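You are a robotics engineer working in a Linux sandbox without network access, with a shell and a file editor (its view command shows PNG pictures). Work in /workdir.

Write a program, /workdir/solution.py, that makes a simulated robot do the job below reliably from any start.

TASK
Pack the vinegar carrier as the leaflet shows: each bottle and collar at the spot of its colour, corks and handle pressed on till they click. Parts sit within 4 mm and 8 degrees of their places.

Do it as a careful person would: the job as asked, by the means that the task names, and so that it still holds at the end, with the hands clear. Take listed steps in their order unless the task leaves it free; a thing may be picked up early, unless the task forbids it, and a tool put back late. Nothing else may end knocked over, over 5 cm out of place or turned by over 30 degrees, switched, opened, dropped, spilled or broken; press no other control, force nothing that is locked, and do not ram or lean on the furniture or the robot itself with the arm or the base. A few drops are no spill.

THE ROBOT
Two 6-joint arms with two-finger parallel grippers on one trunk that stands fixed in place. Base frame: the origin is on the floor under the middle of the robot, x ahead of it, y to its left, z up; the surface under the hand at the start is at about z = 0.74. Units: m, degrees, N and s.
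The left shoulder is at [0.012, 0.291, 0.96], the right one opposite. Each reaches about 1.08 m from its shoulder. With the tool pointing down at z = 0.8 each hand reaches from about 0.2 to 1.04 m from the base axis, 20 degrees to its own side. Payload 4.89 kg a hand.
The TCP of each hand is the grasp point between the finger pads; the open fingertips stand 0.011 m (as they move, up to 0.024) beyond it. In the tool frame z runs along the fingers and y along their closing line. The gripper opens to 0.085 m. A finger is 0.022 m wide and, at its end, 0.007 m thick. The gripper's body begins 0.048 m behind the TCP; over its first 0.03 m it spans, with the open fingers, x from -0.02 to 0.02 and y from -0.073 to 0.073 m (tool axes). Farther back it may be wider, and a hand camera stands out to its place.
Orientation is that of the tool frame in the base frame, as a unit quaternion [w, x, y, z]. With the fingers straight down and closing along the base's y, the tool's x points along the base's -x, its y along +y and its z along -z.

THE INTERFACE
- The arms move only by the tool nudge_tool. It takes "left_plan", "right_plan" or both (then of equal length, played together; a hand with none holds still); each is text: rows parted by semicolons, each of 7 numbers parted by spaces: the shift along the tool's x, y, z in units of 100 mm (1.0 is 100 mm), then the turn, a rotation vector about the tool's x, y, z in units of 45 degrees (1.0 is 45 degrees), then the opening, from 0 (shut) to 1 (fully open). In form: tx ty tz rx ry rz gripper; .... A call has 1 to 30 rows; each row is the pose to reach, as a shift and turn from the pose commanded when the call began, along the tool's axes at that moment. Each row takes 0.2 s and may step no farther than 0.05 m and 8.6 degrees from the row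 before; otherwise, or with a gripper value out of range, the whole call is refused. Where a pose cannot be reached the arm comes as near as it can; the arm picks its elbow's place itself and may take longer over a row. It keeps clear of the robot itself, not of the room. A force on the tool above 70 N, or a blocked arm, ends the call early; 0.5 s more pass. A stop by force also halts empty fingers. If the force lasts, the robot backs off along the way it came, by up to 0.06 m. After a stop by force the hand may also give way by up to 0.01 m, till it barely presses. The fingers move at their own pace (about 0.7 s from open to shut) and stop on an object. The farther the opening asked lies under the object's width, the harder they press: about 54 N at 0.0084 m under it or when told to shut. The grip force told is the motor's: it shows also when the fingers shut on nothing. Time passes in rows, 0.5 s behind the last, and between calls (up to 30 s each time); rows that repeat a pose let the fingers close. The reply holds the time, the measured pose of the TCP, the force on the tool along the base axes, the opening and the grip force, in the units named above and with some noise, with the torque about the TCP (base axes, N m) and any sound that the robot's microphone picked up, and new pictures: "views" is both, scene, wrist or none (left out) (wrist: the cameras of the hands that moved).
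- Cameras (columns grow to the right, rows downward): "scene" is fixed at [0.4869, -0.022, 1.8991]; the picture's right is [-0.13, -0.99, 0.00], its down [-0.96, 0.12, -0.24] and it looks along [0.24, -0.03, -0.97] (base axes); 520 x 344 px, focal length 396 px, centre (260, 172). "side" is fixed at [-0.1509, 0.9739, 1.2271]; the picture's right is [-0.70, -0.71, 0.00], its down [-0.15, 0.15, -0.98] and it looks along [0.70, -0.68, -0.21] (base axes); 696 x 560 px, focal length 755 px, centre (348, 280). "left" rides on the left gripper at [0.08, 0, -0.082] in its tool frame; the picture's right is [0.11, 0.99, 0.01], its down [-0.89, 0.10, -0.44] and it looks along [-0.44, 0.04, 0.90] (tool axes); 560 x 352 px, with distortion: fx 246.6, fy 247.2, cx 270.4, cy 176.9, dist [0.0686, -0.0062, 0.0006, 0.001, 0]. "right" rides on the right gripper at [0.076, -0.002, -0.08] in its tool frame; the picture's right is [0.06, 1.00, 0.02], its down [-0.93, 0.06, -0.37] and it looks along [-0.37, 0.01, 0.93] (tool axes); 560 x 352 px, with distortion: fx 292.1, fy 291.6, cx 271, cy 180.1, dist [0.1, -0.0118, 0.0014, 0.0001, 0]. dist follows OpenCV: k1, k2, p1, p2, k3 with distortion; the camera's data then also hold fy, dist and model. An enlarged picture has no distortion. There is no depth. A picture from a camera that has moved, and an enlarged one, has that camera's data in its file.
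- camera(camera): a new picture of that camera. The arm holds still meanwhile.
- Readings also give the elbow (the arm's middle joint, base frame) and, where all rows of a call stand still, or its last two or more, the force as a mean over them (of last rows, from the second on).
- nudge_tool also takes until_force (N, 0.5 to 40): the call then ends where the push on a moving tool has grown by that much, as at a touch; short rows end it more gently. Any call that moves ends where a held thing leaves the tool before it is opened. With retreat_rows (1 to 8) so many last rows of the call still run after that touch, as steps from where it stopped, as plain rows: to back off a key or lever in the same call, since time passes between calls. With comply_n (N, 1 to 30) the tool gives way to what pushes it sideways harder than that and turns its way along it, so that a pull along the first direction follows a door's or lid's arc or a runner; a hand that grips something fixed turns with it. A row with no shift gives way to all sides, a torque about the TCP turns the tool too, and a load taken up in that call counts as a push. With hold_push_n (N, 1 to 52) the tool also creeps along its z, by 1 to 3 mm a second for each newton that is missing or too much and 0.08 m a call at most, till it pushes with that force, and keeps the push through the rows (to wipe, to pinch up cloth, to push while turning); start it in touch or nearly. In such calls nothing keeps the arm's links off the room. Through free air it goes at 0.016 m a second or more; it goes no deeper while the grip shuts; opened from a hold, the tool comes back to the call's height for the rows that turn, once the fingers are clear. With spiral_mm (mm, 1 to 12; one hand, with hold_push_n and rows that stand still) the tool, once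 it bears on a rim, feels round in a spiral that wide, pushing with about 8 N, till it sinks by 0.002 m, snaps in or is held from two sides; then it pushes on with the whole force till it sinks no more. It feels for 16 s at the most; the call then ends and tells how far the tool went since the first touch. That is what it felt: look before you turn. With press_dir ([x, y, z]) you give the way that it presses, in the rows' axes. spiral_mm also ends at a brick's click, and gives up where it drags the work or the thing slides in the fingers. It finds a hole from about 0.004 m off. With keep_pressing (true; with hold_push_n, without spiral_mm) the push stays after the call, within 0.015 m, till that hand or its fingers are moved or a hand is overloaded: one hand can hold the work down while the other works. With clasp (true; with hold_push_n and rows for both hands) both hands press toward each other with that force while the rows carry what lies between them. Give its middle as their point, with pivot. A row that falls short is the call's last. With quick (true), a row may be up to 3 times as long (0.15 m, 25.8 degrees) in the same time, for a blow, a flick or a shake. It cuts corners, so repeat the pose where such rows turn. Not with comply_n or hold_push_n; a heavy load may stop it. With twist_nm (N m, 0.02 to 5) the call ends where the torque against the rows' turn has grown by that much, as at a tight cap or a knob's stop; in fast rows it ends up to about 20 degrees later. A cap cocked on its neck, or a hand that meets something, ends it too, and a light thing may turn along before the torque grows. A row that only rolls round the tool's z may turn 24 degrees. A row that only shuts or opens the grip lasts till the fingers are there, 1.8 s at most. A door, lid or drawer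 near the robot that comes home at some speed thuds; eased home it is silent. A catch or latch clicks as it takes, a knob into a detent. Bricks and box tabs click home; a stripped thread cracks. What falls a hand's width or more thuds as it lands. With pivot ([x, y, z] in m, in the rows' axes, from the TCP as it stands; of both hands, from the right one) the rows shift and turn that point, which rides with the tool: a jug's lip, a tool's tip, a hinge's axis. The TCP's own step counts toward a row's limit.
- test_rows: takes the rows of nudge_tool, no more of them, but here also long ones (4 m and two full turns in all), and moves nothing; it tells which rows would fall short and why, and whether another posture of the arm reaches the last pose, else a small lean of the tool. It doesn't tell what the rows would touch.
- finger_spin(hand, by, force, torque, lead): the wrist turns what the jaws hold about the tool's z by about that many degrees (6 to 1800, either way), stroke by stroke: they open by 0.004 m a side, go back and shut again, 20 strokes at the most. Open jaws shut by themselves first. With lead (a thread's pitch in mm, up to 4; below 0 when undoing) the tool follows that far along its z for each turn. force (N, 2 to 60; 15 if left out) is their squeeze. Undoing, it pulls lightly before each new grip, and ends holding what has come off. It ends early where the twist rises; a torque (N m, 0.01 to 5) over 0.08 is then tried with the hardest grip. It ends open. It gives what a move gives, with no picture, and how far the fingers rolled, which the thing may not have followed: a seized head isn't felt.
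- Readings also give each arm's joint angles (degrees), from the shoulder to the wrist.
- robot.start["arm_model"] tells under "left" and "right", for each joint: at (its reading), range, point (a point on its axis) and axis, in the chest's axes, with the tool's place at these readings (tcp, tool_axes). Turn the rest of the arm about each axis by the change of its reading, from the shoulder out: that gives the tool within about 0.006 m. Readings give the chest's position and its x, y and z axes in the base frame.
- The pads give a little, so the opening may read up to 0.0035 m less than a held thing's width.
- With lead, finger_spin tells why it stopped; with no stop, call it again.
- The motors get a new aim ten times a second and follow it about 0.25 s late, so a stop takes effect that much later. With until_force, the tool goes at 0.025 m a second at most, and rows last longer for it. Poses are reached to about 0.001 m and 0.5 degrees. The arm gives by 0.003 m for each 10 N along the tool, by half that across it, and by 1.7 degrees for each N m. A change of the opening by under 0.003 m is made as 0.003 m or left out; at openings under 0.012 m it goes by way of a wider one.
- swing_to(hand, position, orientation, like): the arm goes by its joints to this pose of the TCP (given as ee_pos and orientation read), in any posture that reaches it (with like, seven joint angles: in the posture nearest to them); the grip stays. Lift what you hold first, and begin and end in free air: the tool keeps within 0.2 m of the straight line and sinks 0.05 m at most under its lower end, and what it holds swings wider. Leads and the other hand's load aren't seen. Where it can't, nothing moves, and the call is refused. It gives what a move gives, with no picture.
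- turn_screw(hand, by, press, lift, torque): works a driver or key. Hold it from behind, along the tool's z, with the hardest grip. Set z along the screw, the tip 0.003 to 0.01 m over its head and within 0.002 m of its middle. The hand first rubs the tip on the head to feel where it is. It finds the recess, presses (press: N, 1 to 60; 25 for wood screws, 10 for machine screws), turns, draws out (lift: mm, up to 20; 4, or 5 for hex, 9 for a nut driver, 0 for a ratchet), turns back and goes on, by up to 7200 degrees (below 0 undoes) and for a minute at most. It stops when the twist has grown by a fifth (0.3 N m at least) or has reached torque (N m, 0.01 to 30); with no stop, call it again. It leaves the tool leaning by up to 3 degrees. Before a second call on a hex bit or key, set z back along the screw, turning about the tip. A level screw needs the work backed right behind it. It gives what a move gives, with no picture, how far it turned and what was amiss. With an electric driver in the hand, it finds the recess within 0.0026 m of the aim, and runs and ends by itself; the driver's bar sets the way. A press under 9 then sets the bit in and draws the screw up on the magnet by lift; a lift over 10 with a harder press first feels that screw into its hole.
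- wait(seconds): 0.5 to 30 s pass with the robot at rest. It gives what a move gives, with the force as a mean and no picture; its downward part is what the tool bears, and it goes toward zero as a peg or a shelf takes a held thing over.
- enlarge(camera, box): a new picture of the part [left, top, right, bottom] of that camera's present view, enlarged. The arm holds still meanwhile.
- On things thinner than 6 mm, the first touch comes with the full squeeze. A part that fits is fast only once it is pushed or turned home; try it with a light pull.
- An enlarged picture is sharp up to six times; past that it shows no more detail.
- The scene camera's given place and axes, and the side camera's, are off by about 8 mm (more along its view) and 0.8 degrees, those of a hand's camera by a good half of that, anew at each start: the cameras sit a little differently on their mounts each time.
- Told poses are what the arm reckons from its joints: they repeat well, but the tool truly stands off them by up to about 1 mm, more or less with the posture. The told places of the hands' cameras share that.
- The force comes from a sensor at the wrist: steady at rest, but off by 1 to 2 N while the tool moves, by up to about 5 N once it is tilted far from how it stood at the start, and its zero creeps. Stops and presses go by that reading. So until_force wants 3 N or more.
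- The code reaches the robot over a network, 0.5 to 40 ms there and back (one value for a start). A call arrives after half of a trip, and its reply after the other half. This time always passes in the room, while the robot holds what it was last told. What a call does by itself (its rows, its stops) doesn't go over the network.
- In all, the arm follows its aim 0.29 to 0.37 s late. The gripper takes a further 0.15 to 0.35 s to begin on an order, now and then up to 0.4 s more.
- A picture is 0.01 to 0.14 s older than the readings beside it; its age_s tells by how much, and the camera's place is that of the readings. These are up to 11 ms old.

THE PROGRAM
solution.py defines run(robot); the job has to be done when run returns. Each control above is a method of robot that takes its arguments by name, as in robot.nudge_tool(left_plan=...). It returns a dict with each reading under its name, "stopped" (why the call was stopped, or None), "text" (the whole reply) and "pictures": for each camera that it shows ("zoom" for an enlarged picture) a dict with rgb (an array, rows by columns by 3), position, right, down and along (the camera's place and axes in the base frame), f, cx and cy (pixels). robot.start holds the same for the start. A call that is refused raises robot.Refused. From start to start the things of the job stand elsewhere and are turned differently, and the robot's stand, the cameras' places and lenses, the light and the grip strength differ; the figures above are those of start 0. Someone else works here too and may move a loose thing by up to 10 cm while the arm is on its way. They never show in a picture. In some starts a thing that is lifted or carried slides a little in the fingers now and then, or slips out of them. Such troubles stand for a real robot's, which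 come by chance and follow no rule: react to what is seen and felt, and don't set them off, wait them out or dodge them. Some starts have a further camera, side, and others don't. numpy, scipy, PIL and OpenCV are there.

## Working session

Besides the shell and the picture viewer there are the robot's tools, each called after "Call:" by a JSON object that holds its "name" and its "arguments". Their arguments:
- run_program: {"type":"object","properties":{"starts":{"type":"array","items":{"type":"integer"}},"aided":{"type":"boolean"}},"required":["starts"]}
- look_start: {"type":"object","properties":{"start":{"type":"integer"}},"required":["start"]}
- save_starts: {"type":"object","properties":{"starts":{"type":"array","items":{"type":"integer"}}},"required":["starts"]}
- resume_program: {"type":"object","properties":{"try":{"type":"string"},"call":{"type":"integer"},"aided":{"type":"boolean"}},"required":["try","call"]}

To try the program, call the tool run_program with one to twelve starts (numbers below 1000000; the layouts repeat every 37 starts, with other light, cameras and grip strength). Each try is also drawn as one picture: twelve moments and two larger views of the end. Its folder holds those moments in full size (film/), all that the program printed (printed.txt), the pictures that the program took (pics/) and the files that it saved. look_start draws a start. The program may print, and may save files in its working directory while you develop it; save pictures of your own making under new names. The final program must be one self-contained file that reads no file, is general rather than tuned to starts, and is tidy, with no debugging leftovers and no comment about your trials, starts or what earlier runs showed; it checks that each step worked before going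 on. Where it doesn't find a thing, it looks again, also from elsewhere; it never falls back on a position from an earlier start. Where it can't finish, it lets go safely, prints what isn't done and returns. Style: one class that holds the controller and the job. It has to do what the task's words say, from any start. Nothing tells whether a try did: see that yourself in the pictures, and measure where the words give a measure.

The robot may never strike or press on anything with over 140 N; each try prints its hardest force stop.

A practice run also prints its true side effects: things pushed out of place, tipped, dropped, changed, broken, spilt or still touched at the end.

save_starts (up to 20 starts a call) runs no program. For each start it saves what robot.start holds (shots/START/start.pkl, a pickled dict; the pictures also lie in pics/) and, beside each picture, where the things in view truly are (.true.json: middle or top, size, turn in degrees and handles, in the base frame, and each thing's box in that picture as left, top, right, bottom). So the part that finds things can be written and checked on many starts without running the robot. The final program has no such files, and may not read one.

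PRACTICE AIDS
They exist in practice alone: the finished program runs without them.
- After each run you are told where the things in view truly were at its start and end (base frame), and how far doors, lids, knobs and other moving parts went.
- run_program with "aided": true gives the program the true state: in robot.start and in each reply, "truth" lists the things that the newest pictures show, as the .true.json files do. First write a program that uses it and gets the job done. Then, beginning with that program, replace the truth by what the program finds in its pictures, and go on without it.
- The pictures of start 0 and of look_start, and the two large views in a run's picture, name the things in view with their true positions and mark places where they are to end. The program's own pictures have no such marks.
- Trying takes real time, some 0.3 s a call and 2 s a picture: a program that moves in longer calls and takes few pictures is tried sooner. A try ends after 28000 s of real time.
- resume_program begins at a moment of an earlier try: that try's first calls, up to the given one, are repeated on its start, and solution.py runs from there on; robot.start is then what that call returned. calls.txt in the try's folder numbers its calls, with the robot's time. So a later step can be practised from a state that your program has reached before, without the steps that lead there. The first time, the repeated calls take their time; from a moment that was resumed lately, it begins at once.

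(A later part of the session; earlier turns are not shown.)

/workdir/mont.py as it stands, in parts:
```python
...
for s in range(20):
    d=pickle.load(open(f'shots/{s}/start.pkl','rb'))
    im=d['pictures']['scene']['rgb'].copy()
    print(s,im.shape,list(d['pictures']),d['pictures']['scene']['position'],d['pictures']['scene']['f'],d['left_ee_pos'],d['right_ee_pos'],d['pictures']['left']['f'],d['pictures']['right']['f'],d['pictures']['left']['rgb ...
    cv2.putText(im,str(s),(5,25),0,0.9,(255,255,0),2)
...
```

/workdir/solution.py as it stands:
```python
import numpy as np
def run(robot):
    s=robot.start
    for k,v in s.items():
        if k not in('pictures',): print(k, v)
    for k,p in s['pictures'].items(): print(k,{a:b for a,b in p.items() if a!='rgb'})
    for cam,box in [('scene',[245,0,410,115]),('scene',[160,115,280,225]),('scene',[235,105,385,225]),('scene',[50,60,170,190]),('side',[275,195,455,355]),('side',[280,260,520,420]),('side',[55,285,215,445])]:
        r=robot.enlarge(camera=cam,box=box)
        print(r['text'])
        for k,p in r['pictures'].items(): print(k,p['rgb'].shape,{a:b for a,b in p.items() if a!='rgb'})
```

View /workdir/v/m0.png

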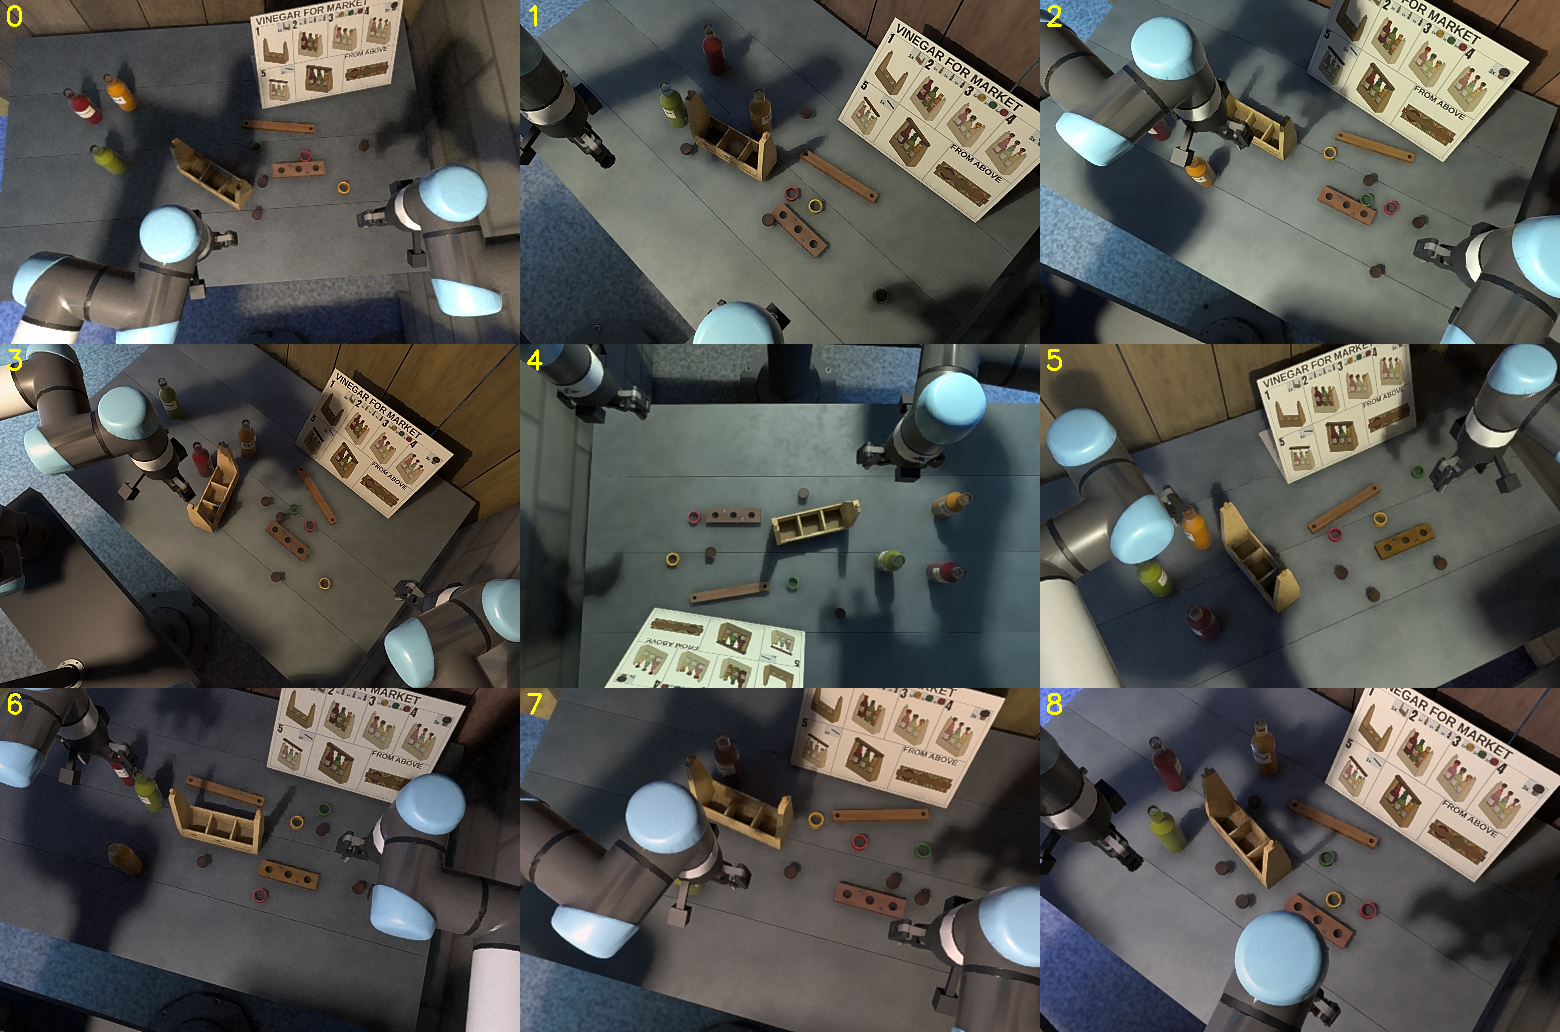

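View /workdir/v/m9.png

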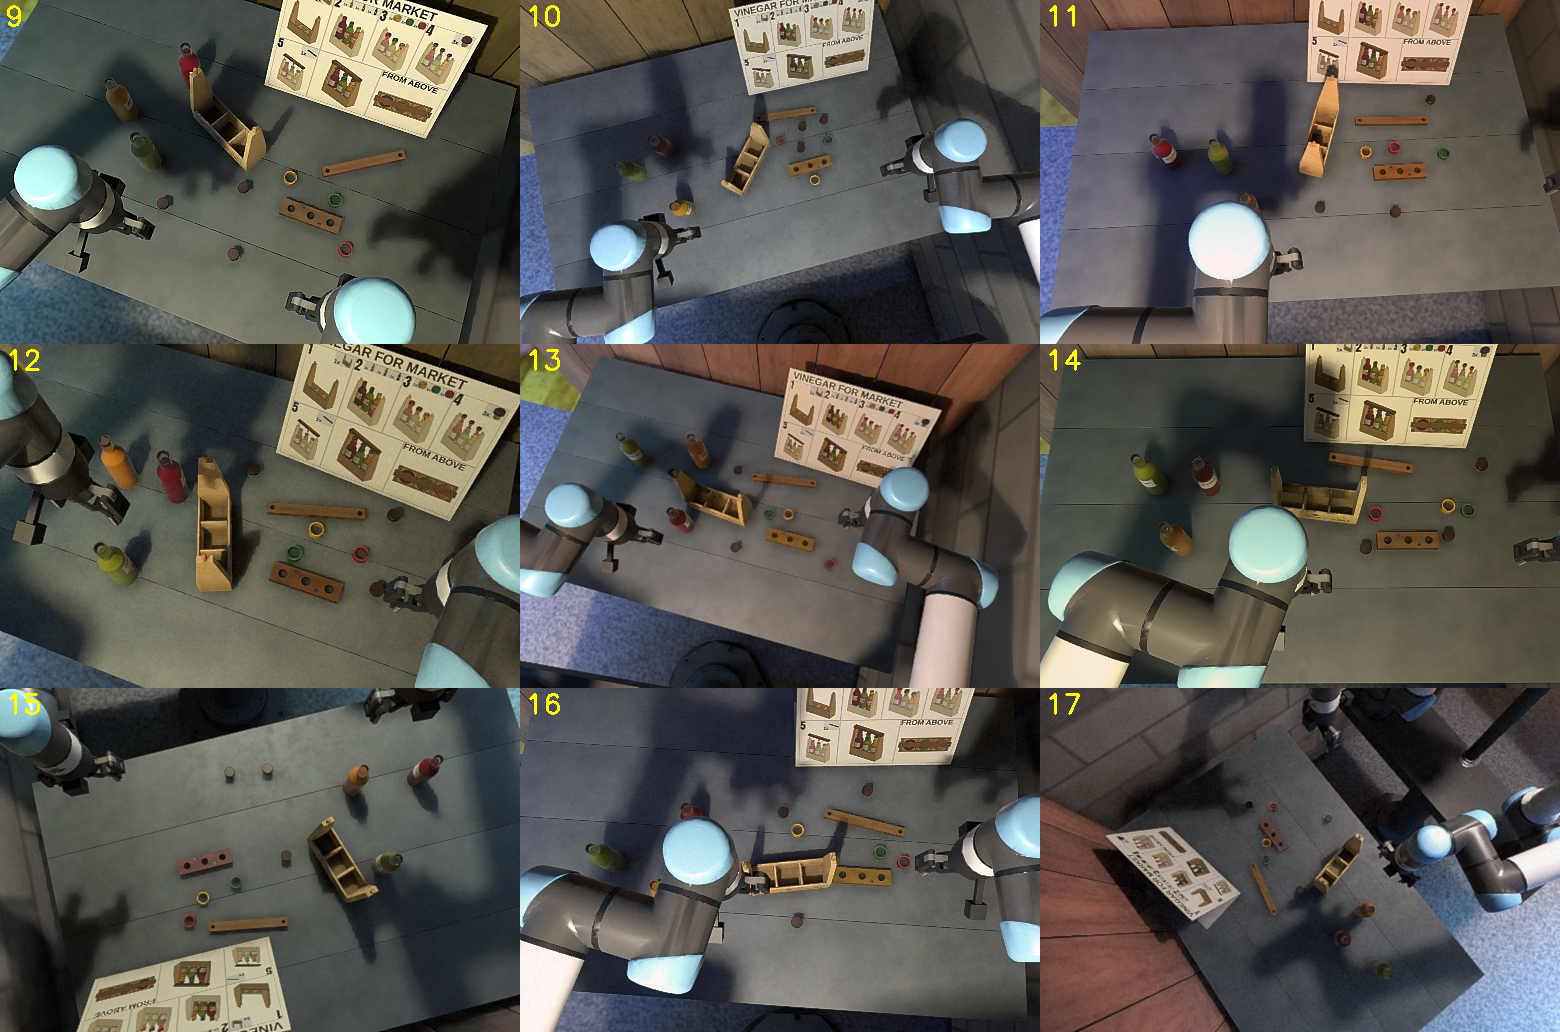

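```bash
cd /workdir; cat > mont2.py <<'E'
import pickle,json,numpy as np,cv2,glob
from PIL import Image
ims=[]
for s in range(1,13):
    d=pickle.load(open(f'shots/{s}/start.pkl','rb'))
    im=d['pictures']['side']['rgb'].copy()
    print(s,im.shape,d['pictures']['side']['position'],d['pictures']['side']['f'])
    im=cv2.resize(im,(464,373),interpolation=cv2.INTER_AREA)
    cv2.putText(im,str(s),(5,25),0,0.9,(255,255,0),2)
    ims.append(im)
Image.fromarray(np.vstack([np.hstack(ims[i:i+4]) for i in range(0,len(ims),4)])).save(f'v/side.png')
E
python3 mont2.py
```

```text
1 (560, 696, 3) [0.1074 0.9215 1.4187] 769.3
2 (560, 696, 3) [1.1508 1.062  1.1636] 769.3
3 (560, 696, 3) [-0.2167  0.9947  1.2432] 769.3
4 (560, 696, 3) [0.0166 1.0324 1.3829] 769.3
5 (560, 696, 3) [0.1035 0.8876 1.0936] 764.5
6 (560, 696, 3) [0.767  0.9435 1.1397] 769.3
7 (560, 696, 3) [0.9768 0.7592 1.1367] 769.3
8 (560, 696, 3) [-0.0774  1.0741  1.3148] 769.3
9 (560, 696, 3) [0.2706 0.7038 1.2434] 736.0
10 (560, 696, 3) [-0.1174  0.8763  1.3446] 769.3
11 (560, 696, 3) [0.2138 1.1676 1.125 ] 769.3
12 (560, 696, 3) [0.1312 0.6313 1.2155] 769.3
```

View /workdir/v/side.png

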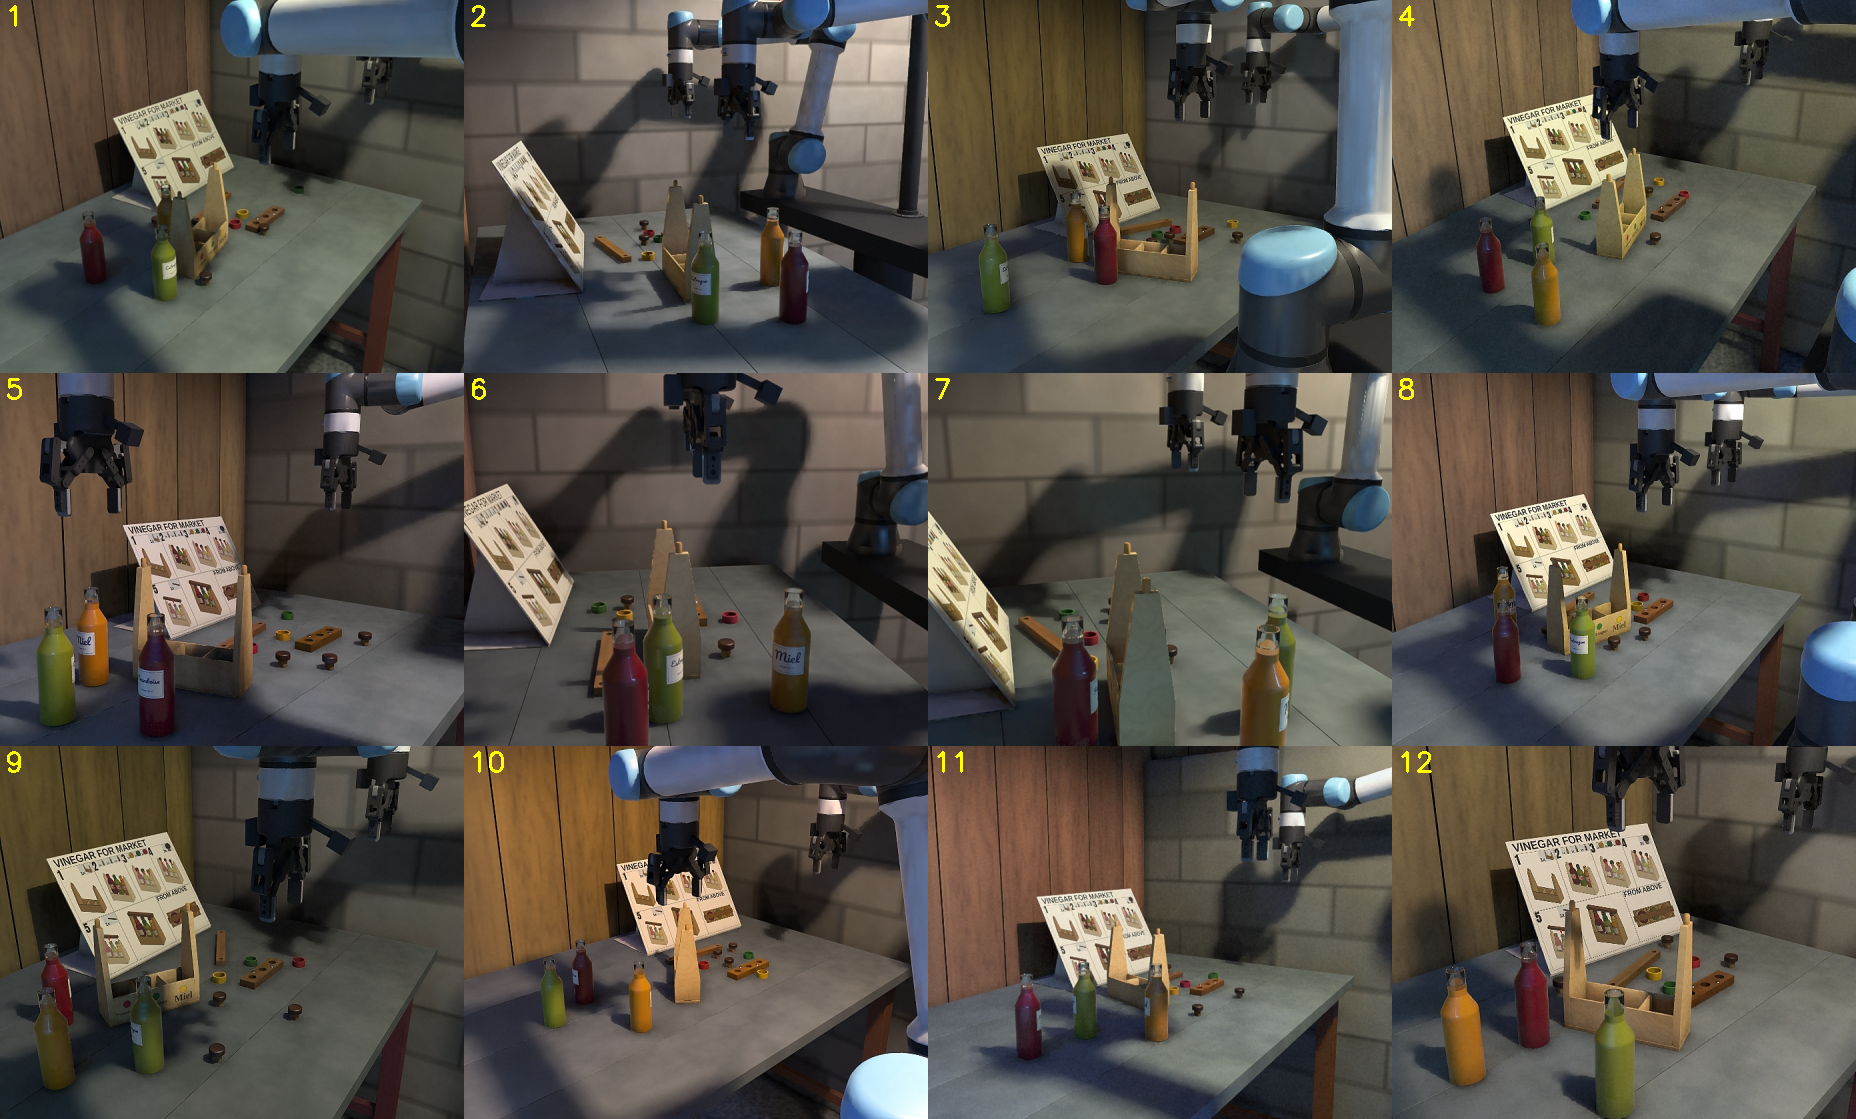

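```bash
cd /workdir; pip list 2>/dev/null | head -50; which gcc g++ cc; free -g; python3 --version
cat > lib0.py <<'E'
import numpy as np, pickle
from scipy.spatial.transform import Rotation as Rot
def down(yaw, lean=0.0):
    """camera looks toward heading yaw (deg)"""
    R0=np.array([[-1,0,0],[0,1,0],[0,0,-1.]])
    return Rot.from_euler('z',yaw,degrees=True).as_matrix()@Rot.from_euler('y',-lean,degrees=True).as_matrix()@R0
class B:
    def __init__(s,robot):
        s.r=robot; s.st=dict(robot.start); s.grip={h:min(1,s.st[h+'_opening']/0.085) for h in('left','right')}; s.log=[]
        for h in s.grip:
            if s.st[h+'_grip_force']>10: s.grip[h]=0
    def pose(s,h):
        q=s.st[h+'_orientation']
        return np.array(s.st[h+'_ee_pos']),Rot.from_quat([q[1],q[2],q[3],q[0]]).as_matrix()
    def move(s,h,p=None,R=None,g=None,step=0.04,hold=0,n=None,say=False,**kw):
        if g is not None: s.grip[h]=g
        while True:
            p0,R0=s.pose(h)
            p1=p0 if p is None else np.array(p,float); R1=R0 if R is None else R
            d=R0.T@(p1-p0); w=Rot.from_matrix(R0.T@R1).as_rotvec(degrees=True)
            N=n or max(1,int(np.ceil(np.linalg.norm(d)/step)),int(np.ceil(np.linalg.norm(w)/8)))
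            fr=[(i+1)/N for i in range(N)]+[1]*hold
            rows=';'.join(' '.join('%.5f'%v for v in [*(d*f*10),*(w*f/45),s.grip[h]]) for f in fr[:30])
            r=s.r.nudge_tool(**{h+'_plan':rows},**kw); s.st.update(r)
            if say or r['stopped']: s.say(h,r)
            if len(fr)<=30 or r['stopped']: return r
    def say(s,h,r):
        print(' | '.join(l for l in r['text'].split('\n') if not l.startswith(('left' if h=='right' else 'right','chest')) and 'elbow' not in l),'STOP:',r['stopped'])
    def snap(s,cam,box=None,tag=''):
        r=s.r.camera(camera=cam) if box is None else s.r.enlarge(camera=cam,box=[int(v) for v in box])
        p=list(r['pictures'].values())[0]
        s.log.append(dict(tag=tag,cam=cam,pic=p,pose=s.pose(cam) if cam in s.grip else None,truth=r.get('truth')))
        return p
    def zoom(s,cam,P,rad,tag=''):
        c=s.r.start['pictures'][cam]
        pos=np.array(c['position']); A=np.array([c['right'],c['down'],c['along']])
        if cam in s.grip:
            q=s.r.start[cam+'_orientation']; R0=Rot.from_quat([q[1],q[2],q[3],q[0]]).as_matrix(); p0=np.array(s.r.start[cam+'_ee_pos'])
            p,R=s.pose(cam); pos=p+R@R0.T@(pos-p0); A=A@R0@R.T
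        v=A@(np.array(P)-pos); u=c['cx']+c['f']*v[0]/v[2]; w=c['cy']+c['f']*v[1]/v[2]; k=c['f']*rad/v[2]
        H,W=c['rgb'].shape[:2]
        box=[max(0,u-k),max(0,w-k),min(W,u+k),min(H,w+k)]
        try: return s.snap(cam,box,tag)
        except s.r.Refused as e: print('refused',box,e)
    def save(s): pickle.dump(s.log,open('log.pkl','wb'))
E
cat > e1.py <<'E'
def run(robot):
    b=B(robot); T=robot.start['truth']
    get=lambda n:[t for t in T if n in t['name']]
    c=get('carrier')[0]; C=np.array(c['centre']); z0=c['foot_top_z'][0]
    b.move('left',[0.5,0.4,1.05],down(0),say=True)
    b.zoom('side',[0.47,0.4,1.12],0.12,'grip')
    sp=robot.start['pictures']['side']['position']; a=np.degrees(np.arctan2(0.4-sp[1],0.5-sp[0]))
    b.move('left',[0.5,0.4,1.05],down(a+90),say=True)
    b.zoom('side',[0.48,0.38,1.12],0.11,'grip')
    b.move('left',[0.5,0.4,1.05],down(a),say=True)
    b.zoom('side',[0.5,0.4,1.12],0.11,'grip')
    b.move('left',g=0.5,say=True)
    b.zoom('side',[0.5,0.4,1.12],0.11,'grip')
    b.move('left',g=1,say=True)
    b.zoom('side',C-[0,0,0.02],0.15,'carrier')
    b.move('left',[C[0]-0.12,C[1]+0.02,z0+0.28],down(c['yaw']+90),say=True)
    b.snap('left'); b.zoom('left',[C[0],C[1],z0+0.04],0.09)
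    b.move('left',[C[0]+0.05,C[1]-0.01,z0+0.30],down(c['yaw']+90),say=True)
    b.snap('left'); b.zoom('left',[C[0],C[1],z0+0.04],0.09)
    u=np.array([np.cos(np.radians(c['yaw'])),np.sin(np.radians(c['yaw'])),0])
    b.zoom('left',np.array([C[0],C[1],z0+0.225])+u*0.1035,0.025)
    P=np.array(get('rasp')[0]['centre'])
    b.move('left',[P[0],P[1],z0+0.30],down(0))
    b.move('left',[P[0],P[1],z0+0.25],down(0))
    b.snap('left'); b.zoom('left',[P[0],P[1],z0+0.165],0.04)
    b.move('left',[0.5,0.45,1.1],down(0))
    P=np.array(get('red neck')[0]['centre'])
    b.move('right',[P[0],P[1],z0+0.10],down(0),say=True)
    b.snap('right'); b.zoom('right',P,0.03)
    P=np.array([0.623,0.09,0.748])
    b.move('right',[P[0],P[1],z0+0.30],down(0),say=True)
    b.snap('right'); b.zoom('right',P,0.03)
    b.save()
E
cat lib0.py e1.py > solution.py
```

```text
               total        used        free      shared  buff/cache   available
Mem:               3           0           3           0           0           3
Swap:              0           0           0
Python 3.13.15which: no gcc in (/usr/local/sbin:/usr/local/bin:/usr/sbin:/usr/bin:/sbin:/bin)
which: no g++ in (/usr/local/sbin:/usr/local/bin:/usr/sbin:/usr/bin:/sbin:/bin)
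which: no cc in (/usr/local/sbin:/usr/local/bin:/usr/sbin:/usr/bin:/sbin:/bin)
```

Call:
{"name": "run_program", "arguments": {"starts": [8], "aided": true}}

```text
start 8: the program ran to its end; ended at 26 s after 28 calls; force stops 0; side effects: none; picture: runs/003_start8/film.png
truly, at the start (base frame, m): bottle carrier middle [0.737, 0.172, 0.851], turned -99.0 degrees; raspberry vinegar bottle middle [0.745, 0.436, 0.825], turned 63.0 degrees; red neck collar middle [0.793, -0.139, 0.742], turned 138.0 degrees; tarragon vinegar bottle middle [0.628, 0.319, 0.825], turned -168.0 degrees; green neck collar middle [0.83, 0.013, 0.742], turned 98.0 degrees; honey vinegar bottle middle [0.927, 0.29, 0.825], turned -68.0 degrees; yellow neck collar middle [0.762, -0.064, 0.742], turned 167.0 degrees; cork stopper middle [0.651, 0.181, 0.748], turned -73.0 degrees; cork stopper middle [0.623, 0.09, 0.748], turned -13.0 degrees; cork stopper middle [0.827, 0.239, 0.748], turned -12.0 degrees; oak handle middle [0.909, 0.059, 0.742], turned -77.0 degrees
truly, at the end (base frame, m): bottle carrier middle [0.737, 0.172, 0.851], turned -99.0 degrees; raspberry vinegar bottle middle [0.745, 0.436, 0.825], turned 63.0 degrees; red neck collar middle [0.793, -0.139, 0.742], turned 138.0 degrees; tarragon vinegar bottle middle [0.628, 0.319, 0.825], turned -168.0 degrees; green neck collar middle [0.83, 0.013, 0.742], turned 98.0 degrees; honey vinegar bottle middle [0.927, 0.29, 0.825], turned -68.0 degrees; yellow neck collar middle [0.762, -0.064, 0.742], turned 167.0 degrees; cork stopper middle [0.651, 0.181, 0.748], turned -73.0 degrees; cork stopper middle [0.623, 0.09, 0.748], turned -13.0 degrees; cork stopper middle [0.827, 0.239, 0.748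], turned -12.0 degrees; oak handle middle [0.909, 0.059, 0.742], turned -77.0 degrees
wrist_force: [0.9, -0.2, 0.1] | left_torque: [0.03, 0.11, 0.01] | left_opening: 0.0852 | left_grip_force: 0.0 | left_joint angles: [-15.0, -8.6, 0.0, 111.6, 103.2, 90.4, -64.5] | left joints allow a turn about the tool's z of: [110.0, -240.0] STOP: None
clock: 8.8 | left_ee_pos: [0.4993, 0.4002, 1.0503] | left_orientation: [-0.001, 0.418, 0.909, 0.004] | left_wrist_force: [0.1, 0.4, 0.6] | left_mean force: [0.32, 0.21, 0.44] | left_torque: [-0.04, 0.0, 0.02] | left_opening: 0.0424 | left_grip_force: 0.1 | left_joint angles: [-15.0, -8.5, 0.0, 111.6, 103.2, 90.4, -64.3] | left joints allow a turn about the tool's z of: [110.0, -240.0] STOP: None
clock: 10.2 | left_ee_pos: [0.4993, 0.4002, 1.0503] | left_orientation: [-0.001, 0.418, 0.909, 0.004] | left_wrist_force: [0.2, 0.3, 0.4] | left_mean force: [0.14, 0.37, 0.64] | left_torque: [-0.03, 0.01, 0.01] | left_opening: 0.0852 | left_grip_force: 0.1 | left_joint angles: [-15.0, -8.5, 0.0, 111.6, 103.2, 90.4, -64.3] | left joints allow a turn about the tool's z of: [110.0, -240.0] STOP: None
clock: 12.3 | left_ee_pos: [0.6176, 0.1915, 1.0137] | left_orientation: [-0.002, 0.076, 0.997, -0.002] | left_wrist_force: [-0.4, -0.2, -0.5] | left_torque: [0.04, -0.07, 0.02] | left_opening: 0.0852 | left_grip_force: 0.1 | left_joint angles: [9.3, 15.4, 0.0, 91.5, 106.7, 89.7, 0.6] | left joints allow a turn about the tool's z of: [170.0, -170.0] STOP: None
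clock: 14.0 | left_ee_pos: [0.7867, 0.1619, 1.0332] | left_orientation: [0.002, 0.08, 0.997, -0.001] | left_wrist_force: [-0.3, 0.0, 0.1] | left_torque: [0.0, -0.06, 0.03] | left_opening: 0.0852 | left_grip_force: 0.0 | left_joint angles: [9.5, 38.9, 0.0, 53.4, 92.5, 89.9, 0.3] | left joints allow a turn about the tool's z of: [170.0, -170.0] STOP: None
clock: 23.5 | right_ee_pos: [0.7927, -0.1399, 0.8333] | right_orientation: [-0.001, -0.001, 1.0, 0.0] | right_wrist_force: [0.3, 0.6, 0.2] | right_torque: [-0.07, 0.04, 0.0] | right_opening: 0.0852 | right_grip_force: 0.0 | right_joint angles: [11.1, 48.5, 0.0, 66.6, 114.9, 89.9, 10.9] | right joints allow a turn about the tool's z of: [160.0, -180.0] STOP: None
clock: 25.9 | right_ee_pos: [0.6228, 0.091, 1.0323] | right_orientation: [0.001, -0.001, 1.0, 0.0] | right_wrist_force: [0.6, -0.4, 0.1] | right_torque: [0.07, 0.11, -0.01] | right_opening: 0.0852 | right_grip_force: 0.0 | right_joint angles: [32.1, 37.2, 0.0, 56.4, 93.6, 90.1, 32.0] | right joints allow a turn about the tool's z of: [140.0, -200.0] STOP: None
```

```bash
cd /workdir; cat > sheet.py <<'E'
import sys,glob,numpy as np,cv2
# sheet.py out cols width files...
out,cols,w=sys.argv[1],int(sys.argv[2]),int(sys.argv[3]); fs=sys.argv[4:]
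ims=[]
for f in fs:
    im=cv2.imread(f); im=cv2.resize(im,(w,int(im.shape[0]*w/im.shape[1])),interpolation=cv2.INTER_AREA if w<im.shape[1] else cv2.INTER_CUBIC)
    cv2.putText(im,f.split('/')[-1][:-4],(3,14),0,0.5,(0,255,255),1); ims.append(im)
rows=[]
for i in range(0,len(ims),cols):
    g=ims[i:i+cols]; h=max(a.shape[0] for a in g); r=np.zeros((h,w*cols,3),np.uint8)
    for k,a in enumerate(g): r[:a.shape[0],k*w:(k+1)*w]=a
    rows.append(r)
cv2.imwrite(out,np.vstack(rows))
E
ls runs/003_start8 runs/003_start8/pics/*.png; F=(runs/003_start8/pics/*.png); python3 sheet.py v/a.png 3 620 ${F[@]:4:5};  python3 sheet.py v/b.png 3 560 ${F[@]:9}
```

```text
runs/003_start8/pics/000_left.png
runs/003_start8/pics/000_right.png
runs/003_start8/pics/000_scene.png
runs/003_start8/pics/000_side.png
runs/003_start8/pics/002_zoom.png
runs/003_start8/pics/004_zoom.png
runs/003_start8/pics/007_zoom.png
runs/003_start8/pics/009_zoom.png
runs/003_start8/pics/011_zoom.png
runs/003_start8/pics/014_left.png
runs/003_start8/pics/015_zoom.png
runs/003_start8/pics/017_left.png
runs/003_start8/pics/018_zoom.png
runs/003_start8/pics/019_zoom.png
runs/003_start8/pics/023_left.png
runs/003_start8/pics/024_zoom.png
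runs/003_start8/pics/027_right.png
runs/003_start8/pics/028_zoom.png
runs/003_start8/pics/031_right.png
runs/003_start8/pics/032_zoom.png

runs/003_start8:
calls.txt
film
film.png
log.pkl
pics
printed.txt
solution.py
```

View /workdir/v/a.png

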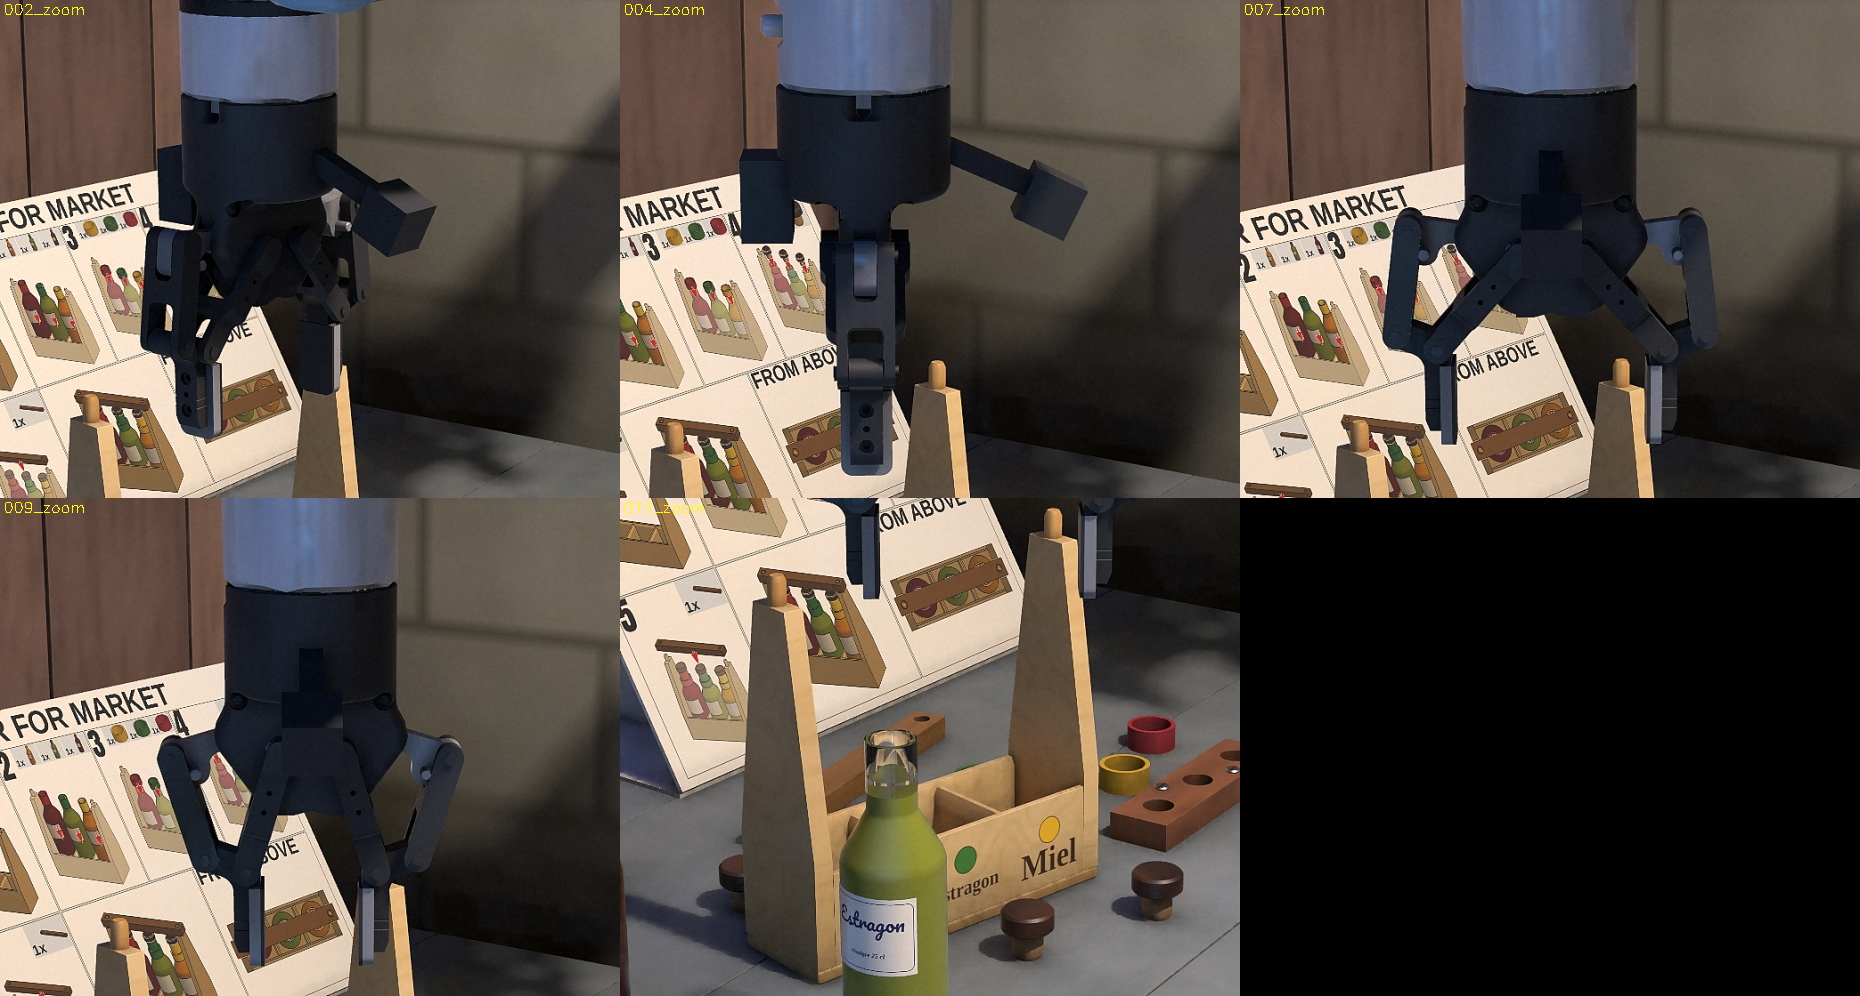

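View /workdir/v/b.png

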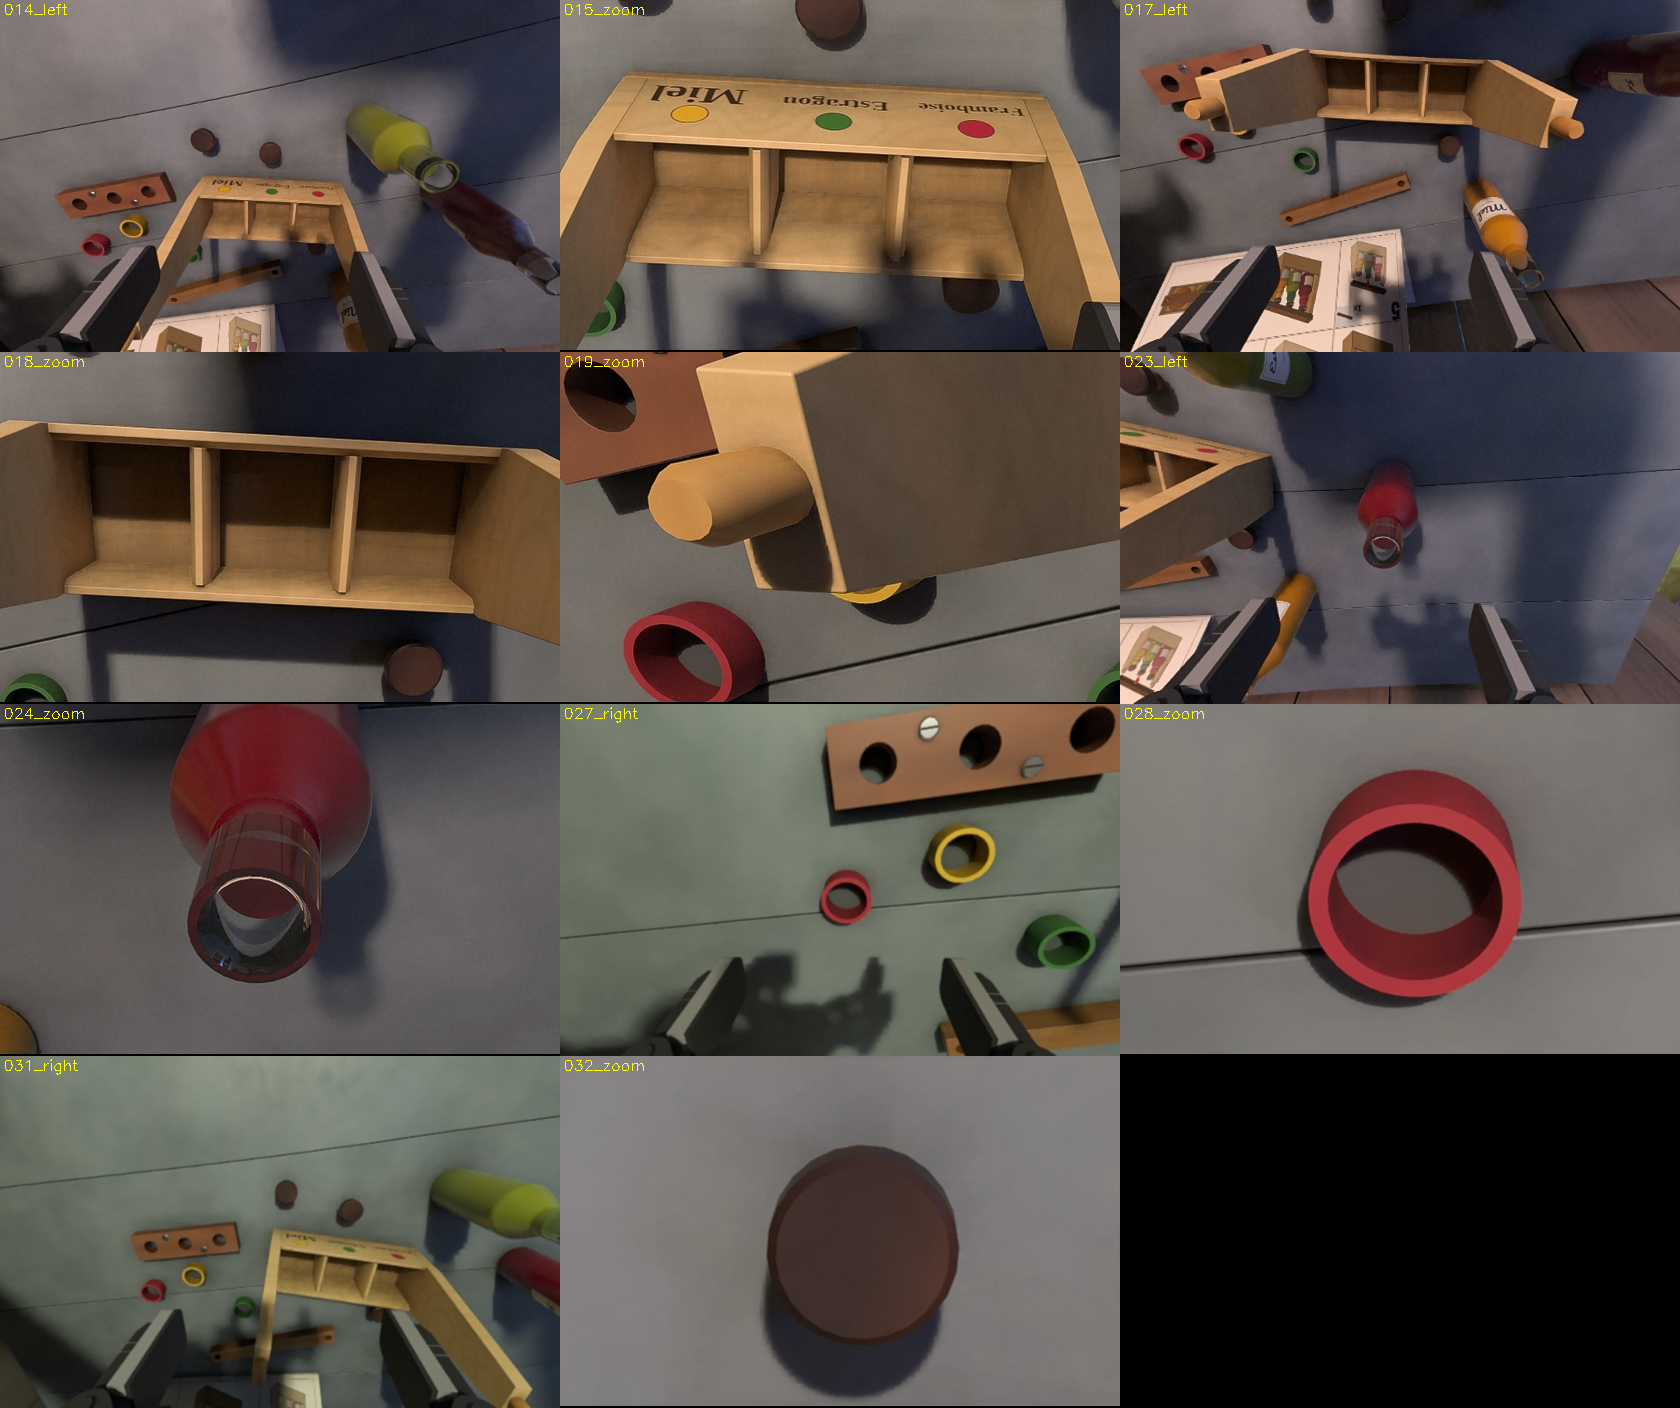

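```bash
cd /workdir; cat > e2.py <<'E'
def run(robot):
    b=B(robot); T=robot.start['truth']
    get=lambda n:[t for t in T if n in t['name']]
    c=get('carrier')[0]; C=np.array(c['centre']); z0=c['foot_top_z'][0]; s=c['size'][2]/0.221
    yaw=c['yaw']; yaw=(yaw+90)%180-90
    at=lambda P,z:[P[0],P[1],z0+z]
    u=np.array([np.cos(np.radians(c['yaw'])),np.sin(np.radians(c['yaw'])),0])
    def tr(*names):
        r=robot.camera(camera='side')
        for t in r['truth']:
            if any(n in t['name'] for n in names): print('   T',t)
        return r['truth']
    b.move('right',[0.35,-0.42,1.1],down(0))
    P=C-u*0.0965*s
    b.move('left',at(P,0.30),down(yaw+90),g=0.5)
    b.move('left',at(P,0.205*s-0.012),down(yaw+90),until_force=8,say=True)
    b.move('left',g=0,say=True)
    b.move('left',at(P,0.205*s+0.03),down(yaw+90),step=0.01,hold=3,say=True); tr('carrier')
    b.zoom('side',C,0.17)
    P=P+[0.02,0.08,0]
    b.move('left',at(P,0.205*s+0.03),down(yaw+90),step=0.02,say=True)
    b.move('left',at(P,0.205*s-0.015),down(yaw+90),until_force=5,say=True)
    b.move('left',g=0.5)
    b.move('left',at(P,0.30),down(yaw+90))
    c=[t for t in tr('carrier') if 'carrier' in t['name']][0]; C=np.array(c['centre'])
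    for i,n in enumerate(['rasp','tarr','honey']):
        P=get(n)[0]['centre']; Q=C+u*(i-1)*0.062*s
        print('==',n)
        b.move('left',at(P,0.30),down(yaw),g=0.7)
        b.move('left',at(P,0.145*s+0.023),down(yaw))
        b.move('left',g=0,say=True)
        b.move('left',at(P,0.42),down(yaw),hold=3,say=True)
        b.move('left',at(Q,0.42),down(yaw))
        b.move('left',at(Q,0.145*s+0.023+0.08),down(yaw),say=True); tr(n); print(Q)
        b.snap('left')
        b.move('left',at(Q,0.145*s+0.023),down(yaw),until_force=6,say=True)
        b.move('left',g=0.55); b.move('left',at(Q,0.30),down(yaw)); tr(n,'carrier')
    b.move('left',[0.35,0.42,1.1],down(0))
    T2=robot.camera(camera='scene')['truth']
    Qs=[[t for t in T2 if n in t['name']][0]['centre'] for n in ['rasp','tarr','honey']]
    h='right'; yw=yaw+180
    for i,n in enumerate(['red n','green n','yellow n']):
        P=get(n)[0]['centre']; Q=Qs[i]
        print('==',n)
        b.move(h,at(P,0.30),down(yw),g=0.55)
        b.move(h,at(P,0.06),down(yw))
        b.move(h,at(P,0.026),down(yw),until_force=6)
        b.move(h,g=0,say=True)
        b.move(h,at(P,0.28),down(yw),say=True)
        b.move(h,at(Q,0.28),down(yw))
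        b.move(h,at(Q,0.178*s+0.026+0.02),down(yw),say=True)
        b.snap(h); b.zoom(h,at(Q,0.19*s),0.035)
        b.move(h,at(Q,0.135*s+0.026),down(yw),until_force=5,say=True)
        b.move(h,g=0.55); b.move(h,at(Q,0.30),down(yw)); tr(n,'carrier')
    for i,t in enumerate(get('cork')):
        P=t['centre']; Q=Qs[i]
        print('== cork',P)
        b.move(h,at(P,0.30),down(yw),g=0.55)
        b.move(h,at(P,0.08),down(yw))
        b.move(h,at(P,0.038),down(yw),until_force=6)
        b.move(h,g=0,say=True)
        b.move(h,at(P,0.28),down(yw),say=True)
        b.move(h,at(Q,0.28),down(yw))
        b.move(h,at(Q,0.178*s+0.038+0.02),down(yw),say=True)
        b.snap(h); b.zoom(h,at(Q,0.20*s),0.04)
        b.move(h,at(Q,0.155*s+0.038),down(yw),until_force=5,say=True)
        for f in (10,20,30,45):
            b.move(h,n=6,hold_push_n=f,say=True)
        b.move(h,g=0.55); b.move(h,at(Q,0.30),down(yw)); tr('cork','carrier')
    t=get('handle')[0]; P=t['centre']; hy=t['yaw']%180
    c=[t for t in tr('carrier') if 'carrier' in t['name']][0]; Q=np.array(c['centre']); yw=c['yaw']%180
    print('== handle')
    b.move(h,at(P,0.30),down(hy),g=0.55)
    b.move(h,at(P,0.08),down(hy))
    b.move(h,at(P,0.027),down(hy),until_force=6)
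    b.move(h,g=0,say=True)
    b.move(h,at(P,0.29),down(hy),say=True)
    b.move(h,at(Q,0.29),down(yw))
    b.move(h,at(Q,0.221*s+0.027+0.02),down(yw),say=True)
    b.snap(h)
    b.move(h,at(Q,0.2*s+0.027),down(yw),until_force=5,say=True)
    for f in (10,20,30,45):
        b.move(h,n=6,hold_push_n=f,say=True)
    b.move(h,g=0.55); b.move(h,at(Q,0.32),down(yw)); tr('')
    b.snap(h); b.zoom('side',Q,0.14)
    b.save()
E
cat lib0.py e2.py > solution.py
```

```text
(no output)
```

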